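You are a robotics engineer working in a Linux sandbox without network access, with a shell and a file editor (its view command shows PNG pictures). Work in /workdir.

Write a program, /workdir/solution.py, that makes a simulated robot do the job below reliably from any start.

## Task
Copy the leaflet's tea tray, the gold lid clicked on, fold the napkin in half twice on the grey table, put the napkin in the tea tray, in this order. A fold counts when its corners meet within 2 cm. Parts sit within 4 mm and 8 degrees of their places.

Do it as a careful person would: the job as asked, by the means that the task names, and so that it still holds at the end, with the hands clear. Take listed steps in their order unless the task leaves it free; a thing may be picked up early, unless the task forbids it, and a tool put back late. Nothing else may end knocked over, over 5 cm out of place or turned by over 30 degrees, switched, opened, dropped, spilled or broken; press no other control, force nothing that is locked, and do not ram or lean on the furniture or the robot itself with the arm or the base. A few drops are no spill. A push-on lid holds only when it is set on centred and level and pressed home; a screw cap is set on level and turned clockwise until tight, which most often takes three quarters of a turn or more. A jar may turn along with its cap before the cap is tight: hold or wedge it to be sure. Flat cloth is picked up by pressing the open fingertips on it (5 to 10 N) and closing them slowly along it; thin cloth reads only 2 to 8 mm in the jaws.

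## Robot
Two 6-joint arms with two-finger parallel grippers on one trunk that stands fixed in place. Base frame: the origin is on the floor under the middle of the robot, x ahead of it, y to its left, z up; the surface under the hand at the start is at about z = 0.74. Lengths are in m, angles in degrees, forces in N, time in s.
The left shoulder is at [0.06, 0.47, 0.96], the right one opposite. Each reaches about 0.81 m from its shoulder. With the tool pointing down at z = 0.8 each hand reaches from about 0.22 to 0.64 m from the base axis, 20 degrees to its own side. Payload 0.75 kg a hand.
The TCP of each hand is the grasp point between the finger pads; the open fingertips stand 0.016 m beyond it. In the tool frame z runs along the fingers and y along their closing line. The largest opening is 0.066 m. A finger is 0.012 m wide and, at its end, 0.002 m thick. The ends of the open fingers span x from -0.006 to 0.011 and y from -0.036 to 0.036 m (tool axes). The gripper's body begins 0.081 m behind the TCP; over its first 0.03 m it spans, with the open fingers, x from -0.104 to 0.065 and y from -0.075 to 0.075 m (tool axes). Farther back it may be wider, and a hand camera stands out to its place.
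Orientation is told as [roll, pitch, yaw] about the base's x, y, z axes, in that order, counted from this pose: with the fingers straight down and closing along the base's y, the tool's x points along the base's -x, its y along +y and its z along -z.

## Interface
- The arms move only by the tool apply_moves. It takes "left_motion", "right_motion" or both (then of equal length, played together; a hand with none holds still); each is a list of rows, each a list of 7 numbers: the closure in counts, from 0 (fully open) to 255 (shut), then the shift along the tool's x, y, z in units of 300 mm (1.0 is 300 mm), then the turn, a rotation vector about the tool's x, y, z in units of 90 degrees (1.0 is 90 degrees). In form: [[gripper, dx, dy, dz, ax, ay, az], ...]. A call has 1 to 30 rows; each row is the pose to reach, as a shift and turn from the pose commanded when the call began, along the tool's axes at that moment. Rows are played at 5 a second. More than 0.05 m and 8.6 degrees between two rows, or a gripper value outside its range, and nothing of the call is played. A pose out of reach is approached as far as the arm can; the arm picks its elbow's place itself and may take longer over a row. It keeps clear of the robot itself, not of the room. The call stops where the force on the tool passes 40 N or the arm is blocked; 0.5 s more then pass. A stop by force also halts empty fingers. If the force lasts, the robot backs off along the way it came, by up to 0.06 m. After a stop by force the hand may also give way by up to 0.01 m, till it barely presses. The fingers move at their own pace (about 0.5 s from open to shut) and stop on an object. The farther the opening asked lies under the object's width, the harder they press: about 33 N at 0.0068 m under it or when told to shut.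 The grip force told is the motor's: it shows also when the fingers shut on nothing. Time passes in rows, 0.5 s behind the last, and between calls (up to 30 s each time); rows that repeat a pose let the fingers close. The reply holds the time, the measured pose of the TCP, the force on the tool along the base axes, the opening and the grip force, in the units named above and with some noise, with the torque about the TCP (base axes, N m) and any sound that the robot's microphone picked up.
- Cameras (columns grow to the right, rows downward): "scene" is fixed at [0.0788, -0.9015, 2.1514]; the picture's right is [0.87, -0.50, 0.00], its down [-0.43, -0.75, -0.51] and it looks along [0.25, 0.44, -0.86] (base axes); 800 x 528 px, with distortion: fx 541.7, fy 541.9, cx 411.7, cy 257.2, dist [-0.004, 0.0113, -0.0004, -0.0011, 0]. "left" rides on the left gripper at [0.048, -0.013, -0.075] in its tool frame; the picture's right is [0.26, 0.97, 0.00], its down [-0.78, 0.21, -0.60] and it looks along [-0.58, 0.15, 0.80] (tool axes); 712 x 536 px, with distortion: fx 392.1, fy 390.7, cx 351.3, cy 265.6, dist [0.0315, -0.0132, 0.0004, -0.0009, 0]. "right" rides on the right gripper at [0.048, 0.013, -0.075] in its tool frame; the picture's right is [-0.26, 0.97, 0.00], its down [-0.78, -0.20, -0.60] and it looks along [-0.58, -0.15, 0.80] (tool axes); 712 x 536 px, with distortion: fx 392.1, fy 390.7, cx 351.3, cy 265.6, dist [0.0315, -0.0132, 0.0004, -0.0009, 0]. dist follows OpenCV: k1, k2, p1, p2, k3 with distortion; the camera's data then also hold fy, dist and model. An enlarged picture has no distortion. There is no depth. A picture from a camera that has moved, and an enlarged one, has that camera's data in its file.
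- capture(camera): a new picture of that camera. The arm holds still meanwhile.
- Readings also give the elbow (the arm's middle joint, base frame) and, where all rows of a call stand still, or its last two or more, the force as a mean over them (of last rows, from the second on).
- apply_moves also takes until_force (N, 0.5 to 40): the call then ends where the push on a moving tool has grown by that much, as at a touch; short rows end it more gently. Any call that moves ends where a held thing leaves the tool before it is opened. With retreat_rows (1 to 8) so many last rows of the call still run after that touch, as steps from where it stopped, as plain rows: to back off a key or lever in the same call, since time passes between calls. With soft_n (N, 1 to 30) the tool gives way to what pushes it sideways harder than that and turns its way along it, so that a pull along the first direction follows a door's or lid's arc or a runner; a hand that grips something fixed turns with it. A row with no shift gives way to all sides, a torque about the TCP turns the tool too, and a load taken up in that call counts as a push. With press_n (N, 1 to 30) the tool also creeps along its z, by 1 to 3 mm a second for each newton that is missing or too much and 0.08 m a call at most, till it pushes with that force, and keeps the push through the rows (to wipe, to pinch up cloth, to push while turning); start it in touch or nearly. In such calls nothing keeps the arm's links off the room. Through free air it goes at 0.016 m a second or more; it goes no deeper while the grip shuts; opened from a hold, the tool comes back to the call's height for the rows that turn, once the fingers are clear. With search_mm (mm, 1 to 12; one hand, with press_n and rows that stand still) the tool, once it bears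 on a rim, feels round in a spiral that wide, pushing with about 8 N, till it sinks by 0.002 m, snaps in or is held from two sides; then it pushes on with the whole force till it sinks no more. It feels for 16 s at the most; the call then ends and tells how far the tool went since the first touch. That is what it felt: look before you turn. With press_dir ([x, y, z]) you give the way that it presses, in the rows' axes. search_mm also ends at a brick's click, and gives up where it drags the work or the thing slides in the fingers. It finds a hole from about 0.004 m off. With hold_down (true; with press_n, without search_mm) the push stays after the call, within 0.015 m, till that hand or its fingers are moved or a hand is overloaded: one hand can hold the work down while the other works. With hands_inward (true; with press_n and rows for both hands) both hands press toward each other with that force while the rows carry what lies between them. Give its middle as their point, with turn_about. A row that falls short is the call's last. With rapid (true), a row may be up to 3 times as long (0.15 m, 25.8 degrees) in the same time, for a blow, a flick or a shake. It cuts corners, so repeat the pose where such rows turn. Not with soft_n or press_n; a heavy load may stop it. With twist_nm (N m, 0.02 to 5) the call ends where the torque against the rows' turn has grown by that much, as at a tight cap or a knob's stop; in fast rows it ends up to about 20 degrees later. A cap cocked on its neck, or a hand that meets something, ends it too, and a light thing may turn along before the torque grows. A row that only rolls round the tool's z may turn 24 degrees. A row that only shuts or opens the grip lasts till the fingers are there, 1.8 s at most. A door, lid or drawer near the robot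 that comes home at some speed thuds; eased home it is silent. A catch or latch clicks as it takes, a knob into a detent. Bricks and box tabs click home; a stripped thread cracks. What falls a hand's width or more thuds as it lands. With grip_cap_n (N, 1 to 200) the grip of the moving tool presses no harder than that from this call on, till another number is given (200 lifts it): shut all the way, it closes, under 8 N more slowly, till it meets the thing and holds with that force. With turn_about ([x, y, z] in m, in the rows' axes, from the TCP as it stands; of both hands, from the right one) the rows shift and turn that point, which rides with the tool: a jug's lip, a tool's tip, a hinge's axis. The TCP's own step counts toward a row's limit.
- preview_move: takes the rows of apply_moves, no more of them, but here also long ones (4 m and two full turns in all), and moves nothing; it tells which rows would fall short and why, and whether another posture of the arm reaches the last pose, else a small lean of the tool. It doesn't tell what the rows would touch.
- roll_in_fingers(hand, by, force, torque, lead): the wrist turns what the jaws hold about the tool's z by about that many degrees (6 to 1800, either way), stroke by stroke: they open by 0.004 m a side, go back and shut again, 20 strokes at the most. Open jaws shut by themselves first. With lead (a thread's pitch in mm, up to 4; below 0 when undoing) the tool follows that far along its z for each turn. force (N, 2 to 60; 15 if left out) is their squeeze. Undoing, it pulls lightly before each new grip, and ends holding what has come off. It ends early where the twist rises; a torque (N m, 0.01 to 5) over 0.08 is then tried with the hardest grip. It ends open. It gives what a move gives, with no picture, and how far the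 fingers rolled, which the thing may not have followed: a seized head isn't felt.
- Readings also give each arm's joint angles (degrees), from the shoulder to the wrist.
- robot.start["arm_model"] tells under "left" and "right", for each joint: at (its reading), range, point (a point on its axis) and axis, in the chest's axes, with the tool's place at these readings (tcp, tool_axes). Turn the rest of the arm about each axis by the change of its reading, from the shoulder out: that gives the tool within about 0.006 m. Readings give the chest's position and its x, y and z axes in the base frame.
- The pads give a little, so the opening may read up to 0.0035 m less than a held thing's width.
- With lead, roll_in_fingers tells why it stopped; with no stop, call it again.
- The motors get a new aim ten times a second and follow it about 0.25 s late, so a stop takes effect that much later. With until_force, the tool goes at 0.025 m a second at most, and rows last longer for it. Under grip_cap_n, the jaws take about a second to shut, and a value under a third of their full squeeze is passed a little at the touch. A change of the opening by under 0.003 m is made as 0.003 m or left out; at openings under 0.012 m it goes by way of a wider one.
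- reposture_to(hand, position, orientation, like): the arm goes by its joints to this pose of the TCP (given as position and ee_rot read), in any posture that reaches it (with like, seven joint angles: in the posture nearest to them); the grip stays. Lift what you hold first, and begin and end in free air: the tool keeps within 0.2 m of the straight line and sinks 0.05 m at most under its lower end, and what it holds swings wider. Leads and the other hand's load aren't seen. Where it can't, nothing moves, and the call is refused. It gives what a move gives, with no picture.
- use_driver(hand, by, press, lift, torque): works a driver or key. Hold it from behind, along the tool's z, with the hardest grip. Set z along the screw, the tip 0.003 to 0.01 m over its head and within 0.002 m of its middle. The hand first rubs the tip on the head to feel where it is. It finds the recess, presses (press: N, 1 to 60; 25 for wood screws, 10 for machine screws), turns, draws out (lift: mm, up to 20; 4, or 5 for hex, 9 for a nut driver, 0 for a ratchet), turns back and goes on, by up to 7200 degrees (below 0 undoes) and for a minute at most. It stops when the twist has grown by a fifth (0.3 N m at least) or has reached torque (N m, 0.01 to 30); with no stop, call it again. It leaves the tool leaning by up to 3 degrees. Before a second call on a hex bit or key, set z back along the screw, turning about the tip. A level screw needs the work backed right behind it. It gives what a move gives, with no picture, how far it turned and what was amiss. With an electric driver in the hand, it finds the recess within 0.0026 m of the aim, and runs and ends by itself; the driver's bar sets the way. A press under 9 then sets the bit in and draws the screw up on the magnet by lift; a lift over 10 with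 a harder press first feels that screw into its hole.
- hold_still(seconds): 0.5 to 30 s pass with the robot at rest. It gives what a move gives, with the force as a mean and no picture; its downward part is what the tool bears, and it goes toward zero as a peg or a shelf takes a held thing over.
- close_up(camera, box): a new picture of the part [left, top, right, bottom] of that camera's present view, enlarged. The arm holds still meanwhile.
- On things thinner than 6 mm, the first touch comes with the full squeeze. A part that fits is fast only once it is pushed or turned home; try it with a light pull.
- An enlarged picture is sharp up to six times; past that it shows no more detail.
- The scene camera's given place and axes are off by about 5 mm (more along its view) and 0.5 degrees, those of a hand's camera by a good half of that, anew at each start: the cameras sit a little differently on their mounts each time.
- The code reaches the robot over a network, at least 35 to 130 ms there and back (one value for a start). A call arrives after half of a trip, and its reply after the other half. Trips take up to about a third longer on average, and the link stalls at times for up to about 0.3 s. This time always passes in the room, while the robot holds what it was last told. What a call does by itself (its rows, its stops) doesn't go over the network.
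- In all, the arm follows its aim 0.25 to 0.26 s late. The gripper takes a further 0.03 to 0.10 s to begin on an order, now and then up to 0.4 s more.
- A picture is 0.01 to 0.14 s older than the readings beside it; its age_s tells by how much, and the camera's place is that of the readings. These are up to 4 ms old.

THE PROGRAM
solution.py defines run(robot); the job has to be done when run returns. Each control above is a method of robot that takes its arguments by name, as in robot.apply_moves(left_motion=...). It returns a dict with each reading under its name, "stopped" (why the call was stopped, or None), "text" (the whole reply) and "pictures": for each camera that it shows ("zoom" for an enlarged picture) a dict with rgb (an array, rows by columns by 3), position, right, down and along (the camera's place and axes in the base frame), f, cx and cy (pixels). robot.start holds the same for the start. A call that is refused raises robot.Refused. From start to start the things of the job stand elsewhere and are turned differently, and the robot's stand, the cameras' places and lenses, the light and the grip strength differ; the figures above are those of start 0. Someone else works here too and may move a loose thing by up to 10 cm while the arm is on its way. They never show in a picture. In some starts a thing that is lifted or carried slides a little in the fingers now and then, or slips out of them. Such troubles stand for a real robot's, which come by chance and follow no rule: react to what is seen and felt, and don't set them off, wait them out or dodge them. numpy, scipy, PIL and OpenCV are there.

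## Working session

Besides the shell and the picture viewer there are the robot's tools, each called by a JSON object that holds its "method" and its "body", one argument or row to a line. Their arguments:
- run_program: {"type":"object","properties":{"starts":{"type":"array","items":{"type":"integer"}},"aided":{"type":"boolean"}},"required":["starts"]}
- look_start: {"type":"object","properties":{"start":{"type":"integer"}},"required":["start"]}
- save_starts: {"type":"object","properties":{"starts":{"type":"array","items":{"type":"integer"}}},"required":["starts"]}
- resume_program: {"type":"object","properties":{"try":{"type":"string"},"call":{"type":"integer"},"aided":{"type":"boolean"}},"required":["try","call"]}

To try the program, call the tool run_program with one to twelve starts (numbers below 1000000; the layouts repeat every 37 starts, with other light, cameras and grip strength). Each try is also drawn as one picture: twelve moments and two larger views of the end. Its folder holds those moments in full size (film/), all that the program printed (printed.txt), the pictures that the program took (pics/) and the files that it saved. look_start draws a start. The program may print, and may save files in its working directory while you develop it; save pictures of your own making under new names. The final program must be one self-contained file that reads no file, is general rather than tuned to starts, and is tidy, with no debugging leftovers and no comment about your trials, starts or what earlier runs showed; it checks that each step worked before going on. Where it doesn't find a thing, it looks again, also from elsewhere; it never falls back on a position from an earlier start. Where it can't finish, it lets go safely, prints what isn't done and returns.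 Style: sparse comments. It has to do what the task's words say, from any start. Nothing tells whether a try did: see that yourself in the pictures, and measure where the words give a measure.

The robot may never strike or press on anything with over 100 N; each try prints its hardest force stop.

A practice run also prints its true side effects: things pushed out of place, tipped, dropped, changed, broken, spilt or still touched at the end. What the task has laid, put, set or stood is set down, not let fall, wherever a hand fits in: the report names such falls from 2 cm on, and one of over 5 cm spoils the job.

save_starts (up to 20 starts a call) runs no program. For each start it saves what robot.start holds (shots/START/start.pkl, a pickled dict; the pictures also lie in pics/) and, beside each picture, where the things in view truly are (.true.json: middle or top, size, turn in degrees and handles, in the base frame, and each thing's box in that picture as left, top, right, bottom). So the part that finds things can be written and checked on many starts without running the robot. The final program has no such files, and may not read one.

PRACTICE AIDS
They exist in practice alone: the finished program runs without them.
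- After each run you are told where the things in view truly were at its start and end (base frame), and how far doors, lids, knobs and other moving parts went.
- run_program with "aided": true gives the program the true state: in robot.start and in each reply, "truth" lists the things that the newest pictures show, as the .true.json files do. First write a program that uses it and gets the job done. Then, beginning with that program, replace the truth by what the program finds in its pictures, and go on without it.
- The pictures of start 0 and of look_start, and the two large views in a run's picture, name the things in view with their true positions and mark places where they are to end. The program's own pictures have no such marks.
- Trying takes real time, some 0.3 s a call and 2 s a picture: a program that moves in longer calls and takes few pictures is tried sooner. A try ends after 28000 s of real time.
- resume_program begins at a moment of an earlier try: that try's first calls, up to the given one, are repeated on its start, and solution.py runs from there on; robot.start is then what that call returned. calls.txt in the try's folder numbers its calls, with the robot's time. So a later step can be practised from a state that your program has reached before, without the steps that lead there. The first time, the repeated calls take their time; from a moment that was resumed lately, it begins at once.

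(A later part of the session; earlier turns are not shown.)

{"method": "run_program", "body": {
  "starts": [49,86,123,160,197,234,271,12],
  "aided": true
}}

```text
start 49: the program ran to its end; ended at 203 s after 117 calls; force stops 0; side effects: none; picture: runs/021_start49/film.png
truly, at the start (base frame, m): small tea cup middle [0.302, 0.528, 0.767], turned -171.0 degrees; small tea cup middle [0.642, 0.343, 0.767], turned 64.0 degrees; honey pot middle [0.728, 0.306, 0.777], turned -121.0 degrees; honey pot lid middle [0.284, 0.393, 0.754], turned 155.0 degrees; tea caddy middle [0.428, 0.483, 0.773], turned 168.0 degrees; tea strainer middle [0.464, 0.576, 0.754], turned -94.0 degrees; caddy lid middle [0.5, 0.399, 0.748], turned -68.0 degrees; napkin middle [0.458, 0.088, 0.74], its own corners [[0.283, 0.267, 0.741], [0.283, -0.077, 0.741], [0.624, -0.084, 0.741], [0.625, 0.26, 0.741]], 100% lying open; grey table top [0.585, 0.06, 0.74], turned -90.0 degrees; tea tray top [0.396, -0.285, 0.746], turned -90.0 degrees; tea tray middle [0.44, -0.285, 0.749], turned -90.0 degrees
truly, at the end (base frame, m): small tea cup middle [0.302, 0.528, 0.767], turned -171.0 degrees; small tea cup middle [0.642, 0.343, 0.767], turned 64.0 degrees; honey pot middle [0.728, 0.306, 0.777], turned -121.0 degrees; honey pot lid middle [0.284, 0.393, 0.754], turned 155.0 degrees; tea caddy middle [0.428, 0.483, 0.773], turned 168.0 degrees; tea strainer middle [0.464, 0.576, 0.754], turned -94.0 degrees; caddy lid middle [0.5, 0.399, 0.748], turned -68.0 degrees; napkin middle [0.377, -0.275, 0.755], its own corners [[0.38, -0.137, 0.763], [0.358, -0.145, 0.747], [0.459, -0.22, 0.747], [0.494, -0.229, 0.747]], 34% lying open; grey table top [0.585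, 0.06, 0.74], turned -90.0 degrees; tea tray middle [0.44, -0.285, 0.749], turned -90.0 degrees; tea tray leaflet middle [0.783, -0.22, 0.873], turned -79.0 degrees

start 86: the program ran to its end; ended at 201 s after 114 calls; force stops 0; side effects: none; picture: runs/021_start86/film.png
truly, at the start (base frame, m): small tea cup middle [0.302, 0.528, 0.767], turned -171.0 degrees; small tea cup middle [0.642, 0.343, 0.767], turned 64.0 degrees; honey pot middle [0.728, 0.306, 0.777], turned -121.0 degrees; honey pot lid middle [0.284, 0.393, 0.754], turned 155.0 degrees; tea caddy middle [0.428, 0.484, 0.773], turned 168.0 degrees; tea strainer middle [0.464, 0.576, 0.754], turned -94.0 degrees; caddy lid middle [0.5, 0.4, 0.748], turned -68.0 degrees; napkin middle [0.458, 0.088, 0.74], its own corners [[0.283, 0.267, 0.741], [0.283, -0.076, 0.741], [0.624, -0.083, 0.741], [0.624, 0.26, 0.741]], 100% lying open; grey table top [0.585, 0.06, 0.74], turned -90.0 degrees; tea tray top [0.397, -0.285, 0.746], turned -90.0 degrees; tea tray middle [0.44, -0.285, 0.749], turned -90.0 degrees
truly, at the end (base frame, m): small tea cup middle [0.302, 0.528, 0.767], turned -171.0 degrees; small tea cup middle [0.642, 0.343, 0.767], turned 64.0 degrees; honey pot middle [0.728, 0.306, 0.777], turned -121.0 degrees; honey pot lid middle [0.284, 0.393, 0.754], turned 155.0 degrees; tea caddy middle [0.428, 0.484, 0.773], turned 168.0 degrees; tea strainer middle [0.464, 0.576, 0.754], turned -94.0 degrees; caddy lid middle [0.5, 0.4, 0.748], turned -68.0 degrees; napkin middle [0.375, -0.246, 0.754], its own corners [[0.284, -0.097, 0.744], [0.331, -0.118, 0.76], [0.498, -0.212, 0.747], [0.505, -0.211, 0.754]], 36% lying open; grey table top [0.585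, 0.06, 0.74], turned -90.0 degrees; tea tray top [0.397, -0.285, 0.746], turned -90.0 degrees; tea tray middle [0.44, -0.285, 0.749], turned -90.0 degrees; tea tray leaflet middle [0.783, -0.22, 0.873], turned -79.0 degrees

start 123: the program ran to its end; ended at 214 s after 124 calls; force stops 0; side effects: none; picture: runs/021_start123/film.png
truly, at the start (base frame, m): small tea cup middle [0.302, 0.528, 0.767], turned -171.0 degrees; small tea cup middle [0.642, 0.343, 0.767], turned 64.0 degrees; honey pot middle [0.728, 0.306, 0.777], turned -121.0 degrees; honey pot lid middle [0.284, 0.393, 0.754], turned 155.0 degrees; tea caddy middle [0.428, 0.483, 0.773], turned 168.0 degrees; tea strainer middle [0.464, 0.576, 0.754], turned -94.0 degrees; caddy lid middle [0.5, 0.399, 0.748], turned -68.0 degrees; napkin middle [0.458, 0.088, 0.74], its own corners [[0.283, 0.267, 0.741], [0.283, -0.077, 0.741], [0.624, -0.084, 0.741], [0.625, 0.26, 0.741]], 100% lying open; grey table top [0.585, 0.06, 0.74], turned -90.0 degrees; tea tray top [0.396, -0.285, 0.746], turned -90.0 degrees; tea tray middle [0.44, -0.285, 0.749], turned -90.0 degrees
truly, at the end (base frame, m): small tea cup middle [0.302, 0.528, 0.767], turned -171.0 degrees; small tea cup middle [0.642, 0.343, 0.767], turned 64.0 degrees; honey pot middle [0.728, 0.306, 0.777], turned -121.0 degrees; honey pot lid middle [0.284, 0.393, 0.754], turned 155.0 degrees; tea caddy middle [0.428, 0.483, 0.773], turned 168.0 degrees; tea strainer middle [0.464, 0.576, 0.754], turned -94.0 degrees; caddy lid middle [0.5, 0.399, 0.748], turned -68.0 degrees; napkin middle [0.386, -0.268, 0.75], its own corners [[0.426, -0.146, 0.747], [0.435, -0.163, 0.747], [0.49, -0.204, 0.747],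 [0.481, -0.217, 0.748]], 31% lying open; grey table top [0.585, 0.06, 0.74], turned -90.0 degrees; tea tray middle [0.44, -0.285, 0.749], turned -90.0 degrees

start 160: the program ran to its end; ended at 198 s after 116 calls; force stops 0; side effects: none; picture: runs/021_start160/film.png
truly, at the start (base frame, m): small tea cup middle [0.302, 0.528, 0.767], turned -171.0 degrees; small tea cup middle [0.642, 0.343, 0.767], turned 64.0 degrees; honey pot middle [0.728, 0.306, 0.777], turned -121.0 degrees; honey pot lid middle [0.284, 0.393, 0.754], turned 155.0 degrees; tea caddy middle [0.428, 0.484, 0.773], turned 168.0 degrees; tea strainer middle [0.464, 0.576, 0.754], turned -94.0 degrees; caddy lid middle [0.5, 0.4, 0.748], turned -68.0 degrees; napkin middle [0.458, 0.088, 0.74], its own corners [[0.283, 0.267, 0.741], [0.283, -0.076, 0.741], [0.624, -0.083, 0.741], [0.624, 0.26, 0.741]], 100% lying open; grey table top [0.585, 0.06, 0.74], turned -90.0 degrees; tea tray top [0.397, -0.285, 0.746], turned -90.0 degrees; tea tray middle [0.44, -0.285, 0.749], turned -90.0 degrees
truly, at the end (base frame, m): small tea cup middle [0.302, 0.528, 0.767], turned -171.0 degrees; small tea cup middle [0.642, 0.343, 0.767], turned 64.0 degrees; honey pot middle [0.728, 0.306, 0.777], turned -121.0 degrees; honey pot lid middle [0.284, 0.393, 0.754], turned 155.0 degrees; tea caddy middle [0.428, 0.484, 0.773], turned 168.0 degrees; tea strainer middle [0.464, 0.576, 0.754], turned -94.0 degrees; caddy lid middle [0.5, 0.4, 0.748], turned -68.0 degrees; napkin middle [0.391, -0.251, 0.757], its own corners [[0.447, -0.14, 0.76], [0.423, -0.142, 0.76], [0.448, -0.179, 0.747], [0.493, -0.235, 0.751]], 25% lying open; grey table top [0.585, 0.06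, 0.74], turned -90.0 degrees; tea tray top [0.396, -0.285, 0.746], turned -90.0 degrees; tea tray middle [0.44, -0.285, 0.749], turned -90.0 degrees; tea tray leaflet middle [0.783, -0.22, 0.873], turned -79.0 degrees

start 197: the program ran to its end; ended at 209 s after 121 calls; force stops 0; side effects: none; picture: runs/021_start197/film.png
truly, at the start (base frame, m): small tea cup middle [0.302, 0.528, 0.767], turned -171.0 degrees; small tea cup middle [0.642, 0.343, 0.767], turned 64.0 degrees; honey pot middle [0.728, 0.306, 0.777], turned -121.0 degrees; honey pot lid middle [0.284, 0.393, 0.754], turned 155.0 degrees; tea caddy middle [0.428, 0.484, 0.773], turned 168.0 degrees; tea strainer middle [0.464, 0.576, 0.754], turned -94.0 degrees; caddy lid middle [0.5, 0.4, 0.748], turned -68.0 degrees; napkin middle [0.458, 0.088, 0.74], its own corners [[0.283, 0.267, 0.741], [0.283, -0.076, 0.741], [0.624, -0.083, 0.741], [0.624, 0.26, 0.741]], 100% lying open; grey table top [0.585, 0.06, 0.74], turned -90.0 degrees; tea tray top [0.397, -0.285, 0.746], turned -90.0 degrees; tea tray middle [0.44, -0.285, 0.749], turned -90.0 degrees
truly, at the end (base frame, m): small tea cup middle [0.302, 0.528, 0.767], turned -171.0 degrees; small tea cup middle [0.642, 0.343, 0.767], turned 64.0 degrees; honey pot middle [0.728, 0.306, 0.777], turned -121.0 degrees; honey pot lid middle [0.284, 0.393, 0.754], turned 155.0 degrees; tea caddy middle [0.428, 0.484, 0.773], turned 168.0 degrees; tea strainer middle [0.464, 0.576, 0.754], turned -94.0 degrees; caddy lid middle [0.5, 0.4, 0.748], turned -68.0 degrees; napkin middle [0.383, -0.257, 0.756], its own corners [[0.304, -0.091, 0.741], [0.339, -0.124, 0.755], [0.492, -0.249, 0.747], [0.512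, -0.238, 0.762]], 32% lying open; grey table top [0.585, 0.06, 0.74], turned -90.0 degrees; tea tray top [0.397, -0.285, 0.746], turned -90.0 degrees; tea tray middle [0.44, -0.285, 0.749], turned -90.0 degrees

start 234: the program ran to its end; ended at 194 s after 114 calls; force stops 0; side effects: none; picture: runs/021_start234/film.png
truly, at the start (base frame, m): small tea cup middle [0.302, 0.528, 0.767], turned -171.0 degrees; small tea cup middle [0.642, 0.343, 0.767], turned 64.0 degrees; honey pot middle [0.728, 0.306, 0.777], turned -121.0 degrees; honey pot lid middle [0.284, 0.393, 0.754], turned 155.0 degrees; tea caddy middle [0.428, 0.483, 0.773], turned 168.0 degrees; tea strainer middle [0.464, 0.576, 0.754], turned -94.0 degrees; caddy lid middle [0.5, 0.399, 0.748], turned -68.0 degrees; napkin middle [0.458, 0.088, 0.74], its own corners [[0.283, 0.267, 0.741], [0.283, -0.077, 0.741], [0.624, -0.084, 0.741], [0.625, 0.26, 0.741]], 100% lying open; grey table top [0.585, 0.06, 0.74], turned -90.0 degrees; tea tray top [0.396, -0.285, 0.746], turned -90.0 degrees; tea tray middle [0.44, -0.285, 0.749], turned -90.0 degrees
truly, at the end (base frame, m): small tea cup middle [0.302, 0.528, 0.767], turned -171.0 degrees; small tea cup middle [0.642, 0.343, 0.767], turned 64.0 degrees; honey pot middle [0.728, 0.306, 0.777], turned -121.0 degrees; honey pot lid middle [0.284, 0.393, 0.754], turned 155.0 degrees; tea caddy middle [0.428, 0.483, 0.773], turned 168.0 degrees; caddy lid middle [0.5, 0.399, 0.748], turned -68.0 degrees; napkin middle [0.382, -0.238, 0.752], its own corners [[0.401, -0.109, 0.75], [0.383, -0.132, 0.746], [0.489, -0.176, 0.747], [0.493, -0.203, 0.748]], 34% lying open; grey table top [0.585, 0.06, 0.74],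 turned -90.0 degrees; tea tray top [0.396, -0.285, 0.746], turned -90.0 degrees; tea tray middle [0.44, -0.285, 0.749], turned -90.0 degrees

start 271: the program ran to its end; ended at 202 s after 112 calls; force stops 0; side effects: none; picture: runs/021_start271/film.png
truly, at the start (base frame, m): small tea cup middle [0.302, 0.528, 0.767], turned -171.0 degrees; small tea cup middle [0.642, 0.343, 0.767], turned 64.0 degrees; honey pot middle [0.728, 0.306, 0.777], turned -121.0 degrees; honey pot lid middle [0.284, 0.393, 0.754], turned 155.0 degrees; tea caddy middle [0.428, 0.483, 0.773], turned 168.0 degrees; tea strainer middle [0.464, 0.576, 0.754], turned -94.0 degrees; caddy lid middle [0.5, 0.399, 0.748], turned -68.0 degrees; napkin middle [0.458, 0.088, 0.74], its own corners [[0.283, 0.267, 0.741], [0.283, -0.077, 0.741], [0.624, -0.084, 0.741], [0.625, 0.26, 0.741]], 100% lying open; grey table top [0.585, 0.06, 0.74], turned -90.0 degrees; tea tray top [0.396, -0.285, 0.746], turned -90.0 degrees; tea tray middle [0.44, -0.285, 0.749], turned -90.0 degrees
truly, at the end (base frame, m): small tea cup middle [0.302, 0.528, 0.767], turned -171.0 degrees; small tea cup middle [0.642, 0.343, 0.767], turned 64.0 degrees; honey pot middle [0.728, 0.306, 0.777], turned -121.0 degrees; honey pot lid middle [0.284, 0.393, 0.754], turned 155.0 degrees; tea caddy middle [0.428, 0.483, 0.773], turned 168.0 degrees; tea strainer middle [0.464, 0.576, 0.754], turned -94.0 degrees; caddy lid middle [0.5, 0.399, 0.748], turned -68.0 degrees; napkin middle [0.382, -0.251, 0.751], its own corners [[0.408, -0.138, 0.773], [0.401, -0.138, 0.763], [0.486, -0.182, 0.747], [0.496, -0.217, 0.747]], 33% lying open; grey table top [0.585, 0.06, 0.74], turned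 -90.0 degrees; tea tray top [0.396, -0.285, 0.746], turned -90.0 degrees; tea tray middle [0.44, -0.285, 0.749], turned -90.0 degrees; tea tray leaflet middle [0.783, -0.22, 0.873], turned -79.0 degrees

start 12: the program ran to its end; ended at 207 s after 118 calls; force stops 0; side effects: none; picture: runs/021_start12/film.png
truly, at the start (base frame, m): small tea cup middle [0.302, 0.528, 0.767], turned -171.0 degrees; small tea cup middle [0.642, 0.343, 0.767], turned 64.0 degrees; honey pot middle [0.728, 0.306, 0.777], turned -121.0 degrees; honey pot lid middle [0.284, 0.393, 0.754], turned 155.0 degrees; tea caddy middle [0.428, 0.483, 0.773], turned 168.0 degrees; tea strainer middle [0.464, 0.576, 0.754], turned -94.0 degrees; caddy lid middle [0.5, 0.399, 0.748], turned -68.0 degrees; napkin middle [0.458, 0.088, 0.74], its own corners [[0.283, 0.267, 0.741], [0.283, -0.077, 0.741], [0.624, -0.084, 0.741], [0.625, 0.26, 0.741]], 100% lying open; grey table top [0.585, 0.06, 0.74], turned -90.0 degrees; tea tray top [0.396, -0.285, 0.746], turned -90.0 degrees; tea tray middle [0.44, -0.285, 0.749], turned -90.0 degrees
truly, at the end (base frame, m): small tea cup middle [0.302, 0.528, 0.767], turned -171.0 degrees; small tea cup middle [0.642, 0.343, 0.767], turned 64.0 degrees; honey pot middle [0.728, 0.306, 0.777], turned -121.0 degrees; honey pot lid middle [0.284, 0.393, 0.754], turned 155.0 degrees; tea caddy middle [0.428, 0.483, 0.773], turned 168.0 degrees; tea strainer middle [0.464, 0.576, 0.754], turned -94.0 degrees; caddy lid middle [0.5, 0.399, 0.748], turned -68.0 degrees; napkin middle [0.384, -0.289, 0.751], its own corners [[0.432, -0.183, 0.759], [0.426, -0.183, 0.747], [0.476, -0.235, 0.747], [0.505, -0.245, 0.747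]], 31% lying open; grey table top [0.585, 0.06, 0.74], turned -90.0 degrees; tea tray top [0.396, -0.285, 0.746], turned -90.0 degrees; tea tray middle [0.44, -0.285, 0.749], turned -90.0 degrees; tea tray leaflet middle [0.783, -0.22, 0.873], turned -79.0 degrees
```

```bash
cd /workdir; for s in 49 86 123 160 197 234 271 12; do echo == $s; grep -E "PINCH|FOLD|2 half|2 hang|2 regr|3 half|3 laid|END|STOP|SHORT|Error" runs/021_start$s/log.txt | sed 's/roll.*op/op/' | cut -c1-140; done; python dev/pk.py dev/n023.jpg 7 280 - $(for s in 49 86 123 160 197 234 271 12; do echo 021_$s:1-200:z; done)
```

```text
== 49
[36 73] PINCH right off [0.2 2.2 7. ] op 0.0059 [0.0, 0.0, 12.2]
[36 73] PINCH left off [-0.2 -1.2  2.2] op 0.0051 [-1.2, -0.7, 12.8]
[51 99] FOLD 1 GAPS [[3, -9, 1], [1, -9, 0], [-3, -344, 0], [-5, -344, -1]] open 0.54 top 0.757
[66 135] PINCH right off [3.  3.3 9.7] op 0.0051 [-0.8, -0.2, 13.3]
[66 135] PINCH left off [-0.9 -2.8  2.1] op 0.0117 [-1.4, 1.0, 9.9]
[72 138] 2 half GAPS [[20, -34, 0], [1, -7, 1], [-8, -294, 0], [-27, -267, 1]] open 0.46 top 0.801
[74 141]    call 74 SHORT left hand out of reach, approached as far as the arm can: row 3 (row 3: the arm would meet the other arm; short by
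[77 145] 2 regripped GAPS [[19, -30, 0], [1, -5, 1], [-9, -291, 0], [-27, -266, 1]] open 0.44 top 0.796
[78 146]    call 78 SHORT right hand out of reach, approached as far as the arm can: row 1 (row 1: the arm would meet the other arm; short b
[79 147]    call 79 SHORT right hand out of reach, approached as far as the arm can: row 2 (row 2: the arm would meet the other arm; short b
[80 147] 2 hang GAPS [[19, -31, 0], [6, -1, 1], [-18, -273, 0], [-31, -243, 1]] open 0.41 top 0.821
[82 151]    call 82 SHORT left hand out of reach, approached as far as the arm can: row 17 (row 17: the arm would meet the other arm; short 
[84 152]    call 84 SHORT left hand out of reach, approached as far as the arm can: row 1 (row 1: the arm would meet the other arm; short by
[88 154]    call 88 SHORT left hand out of reach, approached as far as the arm can: row 1 (row 1: the arm would meet the other arm; short by
[94 164] FOLD 2 GAPS [[75, -56, 0], [67, 21, 0], [-30, -149, 0], [-38, -72, 0]] open 0.3 top 0.804
[102 181] PINCH right off [ 6.3 15.5  7.4] op 0.0108 [-3.5, -7.2, 11.0]
[107 184] 3 half GAPS [[92, -88, 0], [59, 7, 0], [-15, -161, 0], [-48, -66, 0]] open 0.29 top 0.807
[112 196] 3 laid GAPS [[114, -87, -16], [101, -75, 0], [-21, -8, -16], [-34, 4, 0]] open 0.32 top 0.79
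[117 202] END GAPS [[114, -92, -16], [101, -75, 0], [-22, -8, -16], [-35, 9, 0]] open 0.34 top 0.786
== 86
[38 72] PINCH right off [ 1.1 -0.4  0.4] op 0.0041 [-0.4, 0.4, 11.0]
[38 72] PINCH left off [ 1.1 -0.5  1.1] op 0.0054 [-1.2, 0.4, 14.2]
[53 100] FOLD 1 GAPS [[5, -9, 1], [0, -8, 0], [-3, -344, 0], [-8, -343, -1]] open 0.53 top 0.756
[66 132] PINCH right off [3.5 1.3 3.3] op 0.0037 [-0.2, -3.0, 9.4]
[66 132] PINCH left off [ 1.7 -4.5  1.2] op 0.002 [1.6, -2.9, 9.1]
[72 136] 2 half GAPS [[26, -35, 0], [1, -9, 0], [10, -307, 0], [-15, -281, 0]] open 0.46 top 0.8
[75 143] 2 hang GAPS [[154, 17, 14], [117, 66, 15], [38, -54, 0], [1, -5, 1]] open 0.14 top 0.926
[77 147]    call 77 SHORT left hand out of reach, approached as far as the arm can: row 13 (row 13: the arm would meet the other arm; short 
[79 148]    call 79 SHORT left hand out of reach, approached as far as the arm can: row 2 (row 2: the arm would meet the other arm; short by
[83 151]    call 83 SHORT left hand out of reach, approached as far as the arm can: row 1 (row 1: the arm would meet the other arm; short by
[89 160] FOLD 2 GAPS [[164, 13, 0], [114, 46, 1], [36, -59, -1], [-14, -26, 0]] open 0.32 top 0.805
[99 179] PINCH right off [ 6.  14.   1.1] op 0.0017 [-3.9, -8.0, 10.8]
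[104 183] 3 half GAPS [[168, -16, 0], [118, 30, 0], [34, -60, 0], [-16, -14, 0]] open 0.29 top 0.818
[109 194] 3 laid GAPS [[221, -114, 9], [166, -94, -13], [47, -21, 15], [-8, -1, -7]] open 0.35 top 0.796
[114 200] END GAPS [[221, -114, 10], [167, -94, -13], [47, -21, 16], [-7, -1, -7]] open 0.36 top 0.79
== 123
[37 77] PINCH right off [1.1 0.3 0.5] op 0.0043 [-0.5, -0.2, 9.5]
[37 77] PINCH left off [-0.3 -1.   1.9] op 0.0053 [-0.8, 0.8, 13.3]
[52 103] FOLD 1 GAPS [[9, -11, 1], [1, -11, 0], [1, -344, 0], [-7, -344, -1]] open 0.54 top 0.756
[65 132]    call 65 STOPPED stopped in row 9 (left hand): the held thing left the tool; the commanded pose is now the measured one
[66 138] PINCH right off [3.4 3.5 3.9] op 0.0034 [-1.0, -3.3, 0.6]
[66 138] PINCH left off [ 0.5 -3.5  3.1] op 0.002 [-1.7, 2.5, 0.0]
[74 143] 2 half GAPS [[35, -36, 0], [3, -10, 1], [21, -308, 0], [-11, -282, 1]] open 0.46 top 0.801
[76 145]    call 76 SHORT left hand out of reach, approached as far as the arm can: row 1 (row 1: the arm would meet the other arm; short by
[79 148] 2 regripped GAPS [[34, -38, 0], [4, -9, 1], [19, -306, 0], [-11, -277, 1]] open 0.45 top 0.803
[80 149]    call 80 SHORT right hand out of reach, approached as far as the arm can: row 1 (row 1: the arm would meet the other arm; short b
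[81 150]    call 81 SHORT right hand out of reach, approached as far as the arm can: row 2 (row 2: the arm would meet the other arm; short b
[82 150] 2 hang GAPS [[34, -39, 0], [10, -6, 0], [20, -277, 0], [-4, -244, 0]] open 0.4 top 0.826
[84 153]    call 84 SHORT left hand out of reach, approached as far as the arm can: row 14 (row 14: the arm would meet the other arm; short 
[86 154]    call 86 SHORT left hand out of reach, approached as far as the arm can: row 1 (row 1: the arm would meet the other arm; short by
[97 172] FOLD 2 GAPS [[54, -43, 0], [58, 16, 0], [5, -135, 0], [9, -76, 0]] open 0.31 top 0.779
[107 192]    call 107 STOPPED stopped in row 10 (right hand): the held thing left the tool; the commanded pose is now the measured one
[107 192]    call 107 SHORT right hand out of reach, approached as far as the arm can: row 9 (row 9: joint 2 at its end (1 is at the shoulde
[108 193] PINCH right off [ 0.8 10.5  1.4] op 0.002 [1.9, 2.9, 2.9]
[114 197] 3 half GAPS [[56, -59, 0], [55, -1, 0], [2, -124, 0], [1, -66, 0]] open 0.25 top 0.834
[119 208] 3 laid GAPS [[55, -72, 1], [55, -41, 0], [9, -16, 0], [9, 15, -1]] open 0.3 top 0.783
[124 214] END GAPS [[55, -71, 1], [55, -41, 0], [9, -17, 0], [9, 13, -1]] open 0.31 top 0.781
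== 160
[37 75] PINCH right off [ 1.1 -1.1  0.9] op 0.0047 [-1.0, -0.7, 13.7]
[37 75] PINCH left off [ 0.4 -0.7  0.6] op 0.005 [-1.1, 1.8, 14.8]
[52 101] FOLD 1 GAPS [[9, -11, 1], [0, -11, 0], [3, -344, 0], [-6, -344, -1]] open 0.55 top 0.757
[65 128] PINCH right off [2.8 0.6 3.3] op 0.0018 [-0.7, -3.3, 14.5]
[65 128] PINCH left off [ 0.7 -0.7  0.3] op 0.0018 [0.3, 0.3, 13.8]
[71 131] 2 half GAPS [[20, -24, 0], [15, 12, 0], [19, -319, 0], [14, -283, 0]] open 0.42 top 0.8
[73 134]    call 73 SHORT left hand out of reach, approached as far as the arm can: row 2 (row 2: the arm would meet the other arm; short by
[76 137] 2 regripped GAPS [[19, -24, 0], [16, 12, 0], [17, -317, 0], [14, -281, 0]] open 0.41 top 0.795
[79 144] 2 hang GAPS [[48, 71, 1], [18, 21, 0], [59, -57, -2], [29, -107, -3]] open 0.13 top 0.916
[81 147]    call 81 SHORT left hand out of reach, approached as far as the arm can: row 13 (row 13: the arm would meet the other arm; short 
[83 149]    call 83 SHORT left hand out of reach, approached as far as the arm can: row 6 (row 6: the arm would meet the other arm; short by
[87 151]    call 87 SHORT left hand out of reach, approached as far as the arm can: row 1 (row 1: the arm would meet the other arm; short by
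[93 160] FOLD 2 GAPS [[67, -1, 3], [21, 7, 0], [19, -82, 0], [-27, -74, -3]] open 0.23 top 0.789
[101 176] PINCH right off [-4.  16.5  1.5] op 0.0043 [-2.2, -8.9, 10.9]
[106 180] 3 half GAPS [[76, -31, 3], [15, 5, 3], [2, -87, 0], [-59, -51, 0]] open 0.23 top 0.812
[111 191] 3 laid GAPS [[44, -93, -10], [24, -39, -15], [-24, 0, 2], [-44, 54, -3]] open 0.25 top 0.793
[116 197] END GAPS [[46, -95, -9], [25, -37, -13], [-24, -2, 0], [-45, 56, -4]] open 0.25 top 0.794
== 197
[36 70] PINCH right off [1.1 0.4 0.4] op 0.0022 [-0.4, -1.2, 7.3]
[36 70] PINCH left off [-1.1  0.2  0.6] op 0.005 [0.4, 0.5, 10.6]
[51 97] FOLD 1 GAPS [[5, -9, 1], [1, -9, 1], [-6, -344, 0], [-10, -344, 0]] open 0.53 top 0.756
[66 131] PINCH right off [0.7 1.  2.6] op 0.0056 [-1.7, -1.8, 10.4]
[66 131] PINCH left off [-1.5 -1.5  0.2] op 0.0043 [1.6, -2.3, 9.0]
[72 134] 2 half GAPS [[30, -37, 0], [2, -10, 0], [15, -307, 0], [-13, -280, 0]] open 0.47 top 0.801
[74 137]    call 74 SHORT left hand out of reach, approached as far as the arm can: row 3 (row 3: the arm would meet the other arm; short by
[77 140] 2 regripped GAPS [[32, -42, 0], [9, 1, 0], [14, -304, 0], [-9, -261, 0]] open 0.46 top 0.797
[78 141]    call 78 SHORT right hand out of reach, approached as far as the arm can: row 1 (row 1: the arm would meet the other arm; short b
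[80 146] 2 hang GAPS [[136, -44, 28], [135, 63, 28], [-2, -119, 0], [-3, -12, 0]] open 0.14 top 0.94
[82 150]    call 82 SHORT left hand out of reach, approached as far as the arm can: row 15 (row 15: the arm would meet the other arm; short 
[84 151]    call 84 SHORT left hand out of reach, approached as far as the arm can: row 1 (row 1: the arm would meet the other arm; short by
[94 166] FOLD 2 GAPS [[176, -86, 0], [127, 20, 0], [34, -122, 0], [-15, -16, 0]] open 0.34 top 0.791
[104 185]    call 104 STOPPED stopped in row 10 (right hand): the held thing left the tool; the commanded pose is now the measured one
[104 185]    call 104 SHORT right hand out of reach, approached as far as the arm can: row 9 (row 9: joint 2 at its end (1 is at the shoulde
[105 186] PINCH right off [2.1 7.6 1.6] op 0.0022 [2.4, 6.4, 1.9]
[111 191] 3 half GAPS [[181, -136, 0], [125, -16, 0], [41, -129, 0], [-15, -9, 0]] open 0.29 top 0.838
[116 202] 3 laid GAPS [[208, -147, 21], [153, -125, -9], [35, -33, 15], [-20, -11, -15]] open 0.31 top 0.797
[121 209] END GAPS [[208, -147, 21], [153, -125, -8], [35, -33, 14], [-20, -11, -15]] open 0.32 top 0.795
== 234
[38 72] PINCH right off [ 1.4 -0.3  0.2] op 0.0055 [1.6, 1.2, 13.5]
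[38 72] PINCH left off [-0.7 -1.1  0.9] op 0.0065 [-1.9, -0.1, 13.7]
[53 98] FOLD 1 GAPS [[5, -9, 1], [1, -10, 0], [-6, -343, 0], [-10, -344, -1]] open 0.53 top 0.756
[65 125]    call 65 STOPPED stopped in row 9 (right hand): the held thing left the tool; the commanded pose is now the measured one
[66 126] PINCH right off [0.6 2.6 2.7] op 0.0029 [-0.2, 0.1, 0.7]
[66 126] PINCH left off [ 0.1 -4.   1.2] op 0.0019 [-0.5, 1.7, 1.3]
[74 131] 2 half GAPS [[22, -26, 0], [2, -10, 0], [7, -293, 0], [-13, -277, 0]] open 0.46 top 0.806
[77 138] 2 hang GAPS [[74, 46, 22], [90, 46, 15], [-26, -10, 0], [-10, -10, -7]] open 0.1 top 0.927
[79 141]    call 79 SHORT left hand out of reach, approached as far as the arm can: row 10 (row 10: the arm would meet the other arm; short 
[91 158] FOLD 2 GAPS [[88, -23, 1], [100, -6, 0], [-19, -29, 0], [-7, -12, -1]] open 0.29 top 0.774
[99 174] PINCH right off [ 3.5 20.5  1.2] op 0.0017 [-3.1, -6.9, 12.0]
[104 178] 3 half GAPS [[105, -69, 1], [104, -10, 0], [-8, -42, 0], [-9, 17, -1]] open 0.27 top 0.823
[109 188] 3 laid GAPS [[92, -94, -2], [106, -44, 1], [-18, -23, -4], [-4, 27, -1]] open 0.34 top 0.783
[114 194] END GAPS [[92, -94, -2], [106, -44, 1], [-18, -23, -4], [-4, 27, -1]] open 0.34 top 0.782
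== 271
[36 70] PINCH right off [1.8 0.1 0.4] op 0.002 [-0.2, 0.7, 8.4]
[36 70] PINCH left off [-0.8 -0.3  1. ] op 0.0045 [-0.6, 0.9, 9.4]
[51 96] FOLD 1 GAPS [[5, -8, 1], [1, -8, 1], [-3, -344, 0], [-7, -344, 0]] open 0.52 top 0.756
[66 135] PINCH right off [2.1 1.1 2.9] op 0.0039 [-0.5, -1.3, 8.2]
[66 135] PINCH left off [ 0.4 -3.3  0.6] op 0.002 [-1.6, 0.5, 6.8]
[72 138] 2 half GAPS [[32, -30, 0], [6, -6, 1], [22, -302, 0], [-4, -278, 1]] open 0.47 top 0.804
[75 145] 2 hang GAPS [[66, 22, 15], [79, 42, 14], [-11, -27, 0], [2, -7, -1]] open 0.09 top 0.924
[87 164] FOLD 2 GAPS [[91, -41, -10], [88, -37, 0], [0, -11, -11], [-3, -7, -1]] open 0.32 top 0.761
[97 182] PINCH right off [ 2.9 17.3  0.8] op 0.0017 [-4.4, -7.3, 11.6]
[102 186] 3 half GAPS [[103, -75, -11], [90, -38, 0], [-2, -10, -11], [-15, 27, 0]] open 0.29 top 0.813
[107 196] 3 laid GAPS [[88, -80, -26], [85, -44, -16], [-7, 0, -10], [-10, 36, 0]] open 0.34 top 0.777
[112 202] END GAPS [[88, -79, -26], [85, -44, -16], [-7, 0, -10], [-10, 35, 0]] open 0.33 top 0.776
== 12
[37 68] PINCH right off [ 0.1 -1.3  0.5] op 0.002 [0.6, 0.3, 11.3]
[37 68] PINCH left off [-0.6  1.2  0.9] op 0.0014 [-1.1, 1.6, 10.7]
[52 95] FOLD 1 GAPS [[5, -7, 1], [3, -7, 1], [-6, -344, 0], [-8, -344, 0]] open 0.54 top 0.756
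[65 129] PINCH right off [ 1.8 -0.   2.7] op 0.0032 [-0.9, -1.8, 9.7]
[65 129] PINCH left off [-2.1 -1.1  0.8] op 0.0113 [0.8, -0.1, 12.2]
[71 133] 2 half GAPS [[17, -24, 0], [4, -7, 1], [6, -285, 0], [-7, -268, 1]] open 0.43 top 0.803
[73 136]    call 73 SHORT left hand out of reach, approached as far as the arm can: row 1 (row 1: the arm would meet the other arm; short by
[76 139] 2 regripped GAPS [[17, -24, 0], [4, -5, 1], [6, -281, 0], [-7, -262, 1]] open 0.42 top 0.804
[79 146] 2 hang GAPS [[69, 58, 23], [72, 35, 0], [-15, -28, 0], [-12, -51, -23]] open 0.13 top 0.921
[81 148]    call 81 SHORT left hand out of reach, approached as far as the arm can: row 8 (row 8: the arm would meet the other arm; short by
[83 149]    call 83 SHORT left hand out of reach, approached as far as the arm can: row 1 (row 1: the arm would meet the other arm; short by
[93 167] FOLD 2 GAPS [[62, 26, 0], [60, 14, 0], [-9, -33, 0], [-11, -45, 0]] open 0.29 top 0.769
[103 185] PINCH right off [-2.5 14.9  1.1] op 0.0026 [-3.2, -8.1, 10.3]
[108 189] 3 half GAPS [[94, -30, -6], [75, 16, 0], [-6, -58, -8], [-25, -12, -2]] open 0.24 top 0.824
[113 200] 3 laid GAPS [[73, -65, -12], [50, -52, 0], [-6, 0, -12], [-29, 13, 0]] open 0.28 top 0.781
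[118 207] END GAPS [[73, -62, -12], [50, -52, 0], [-6, 0, -12], [-29, 10, 0]] open 0.31 top 0.773
56
```

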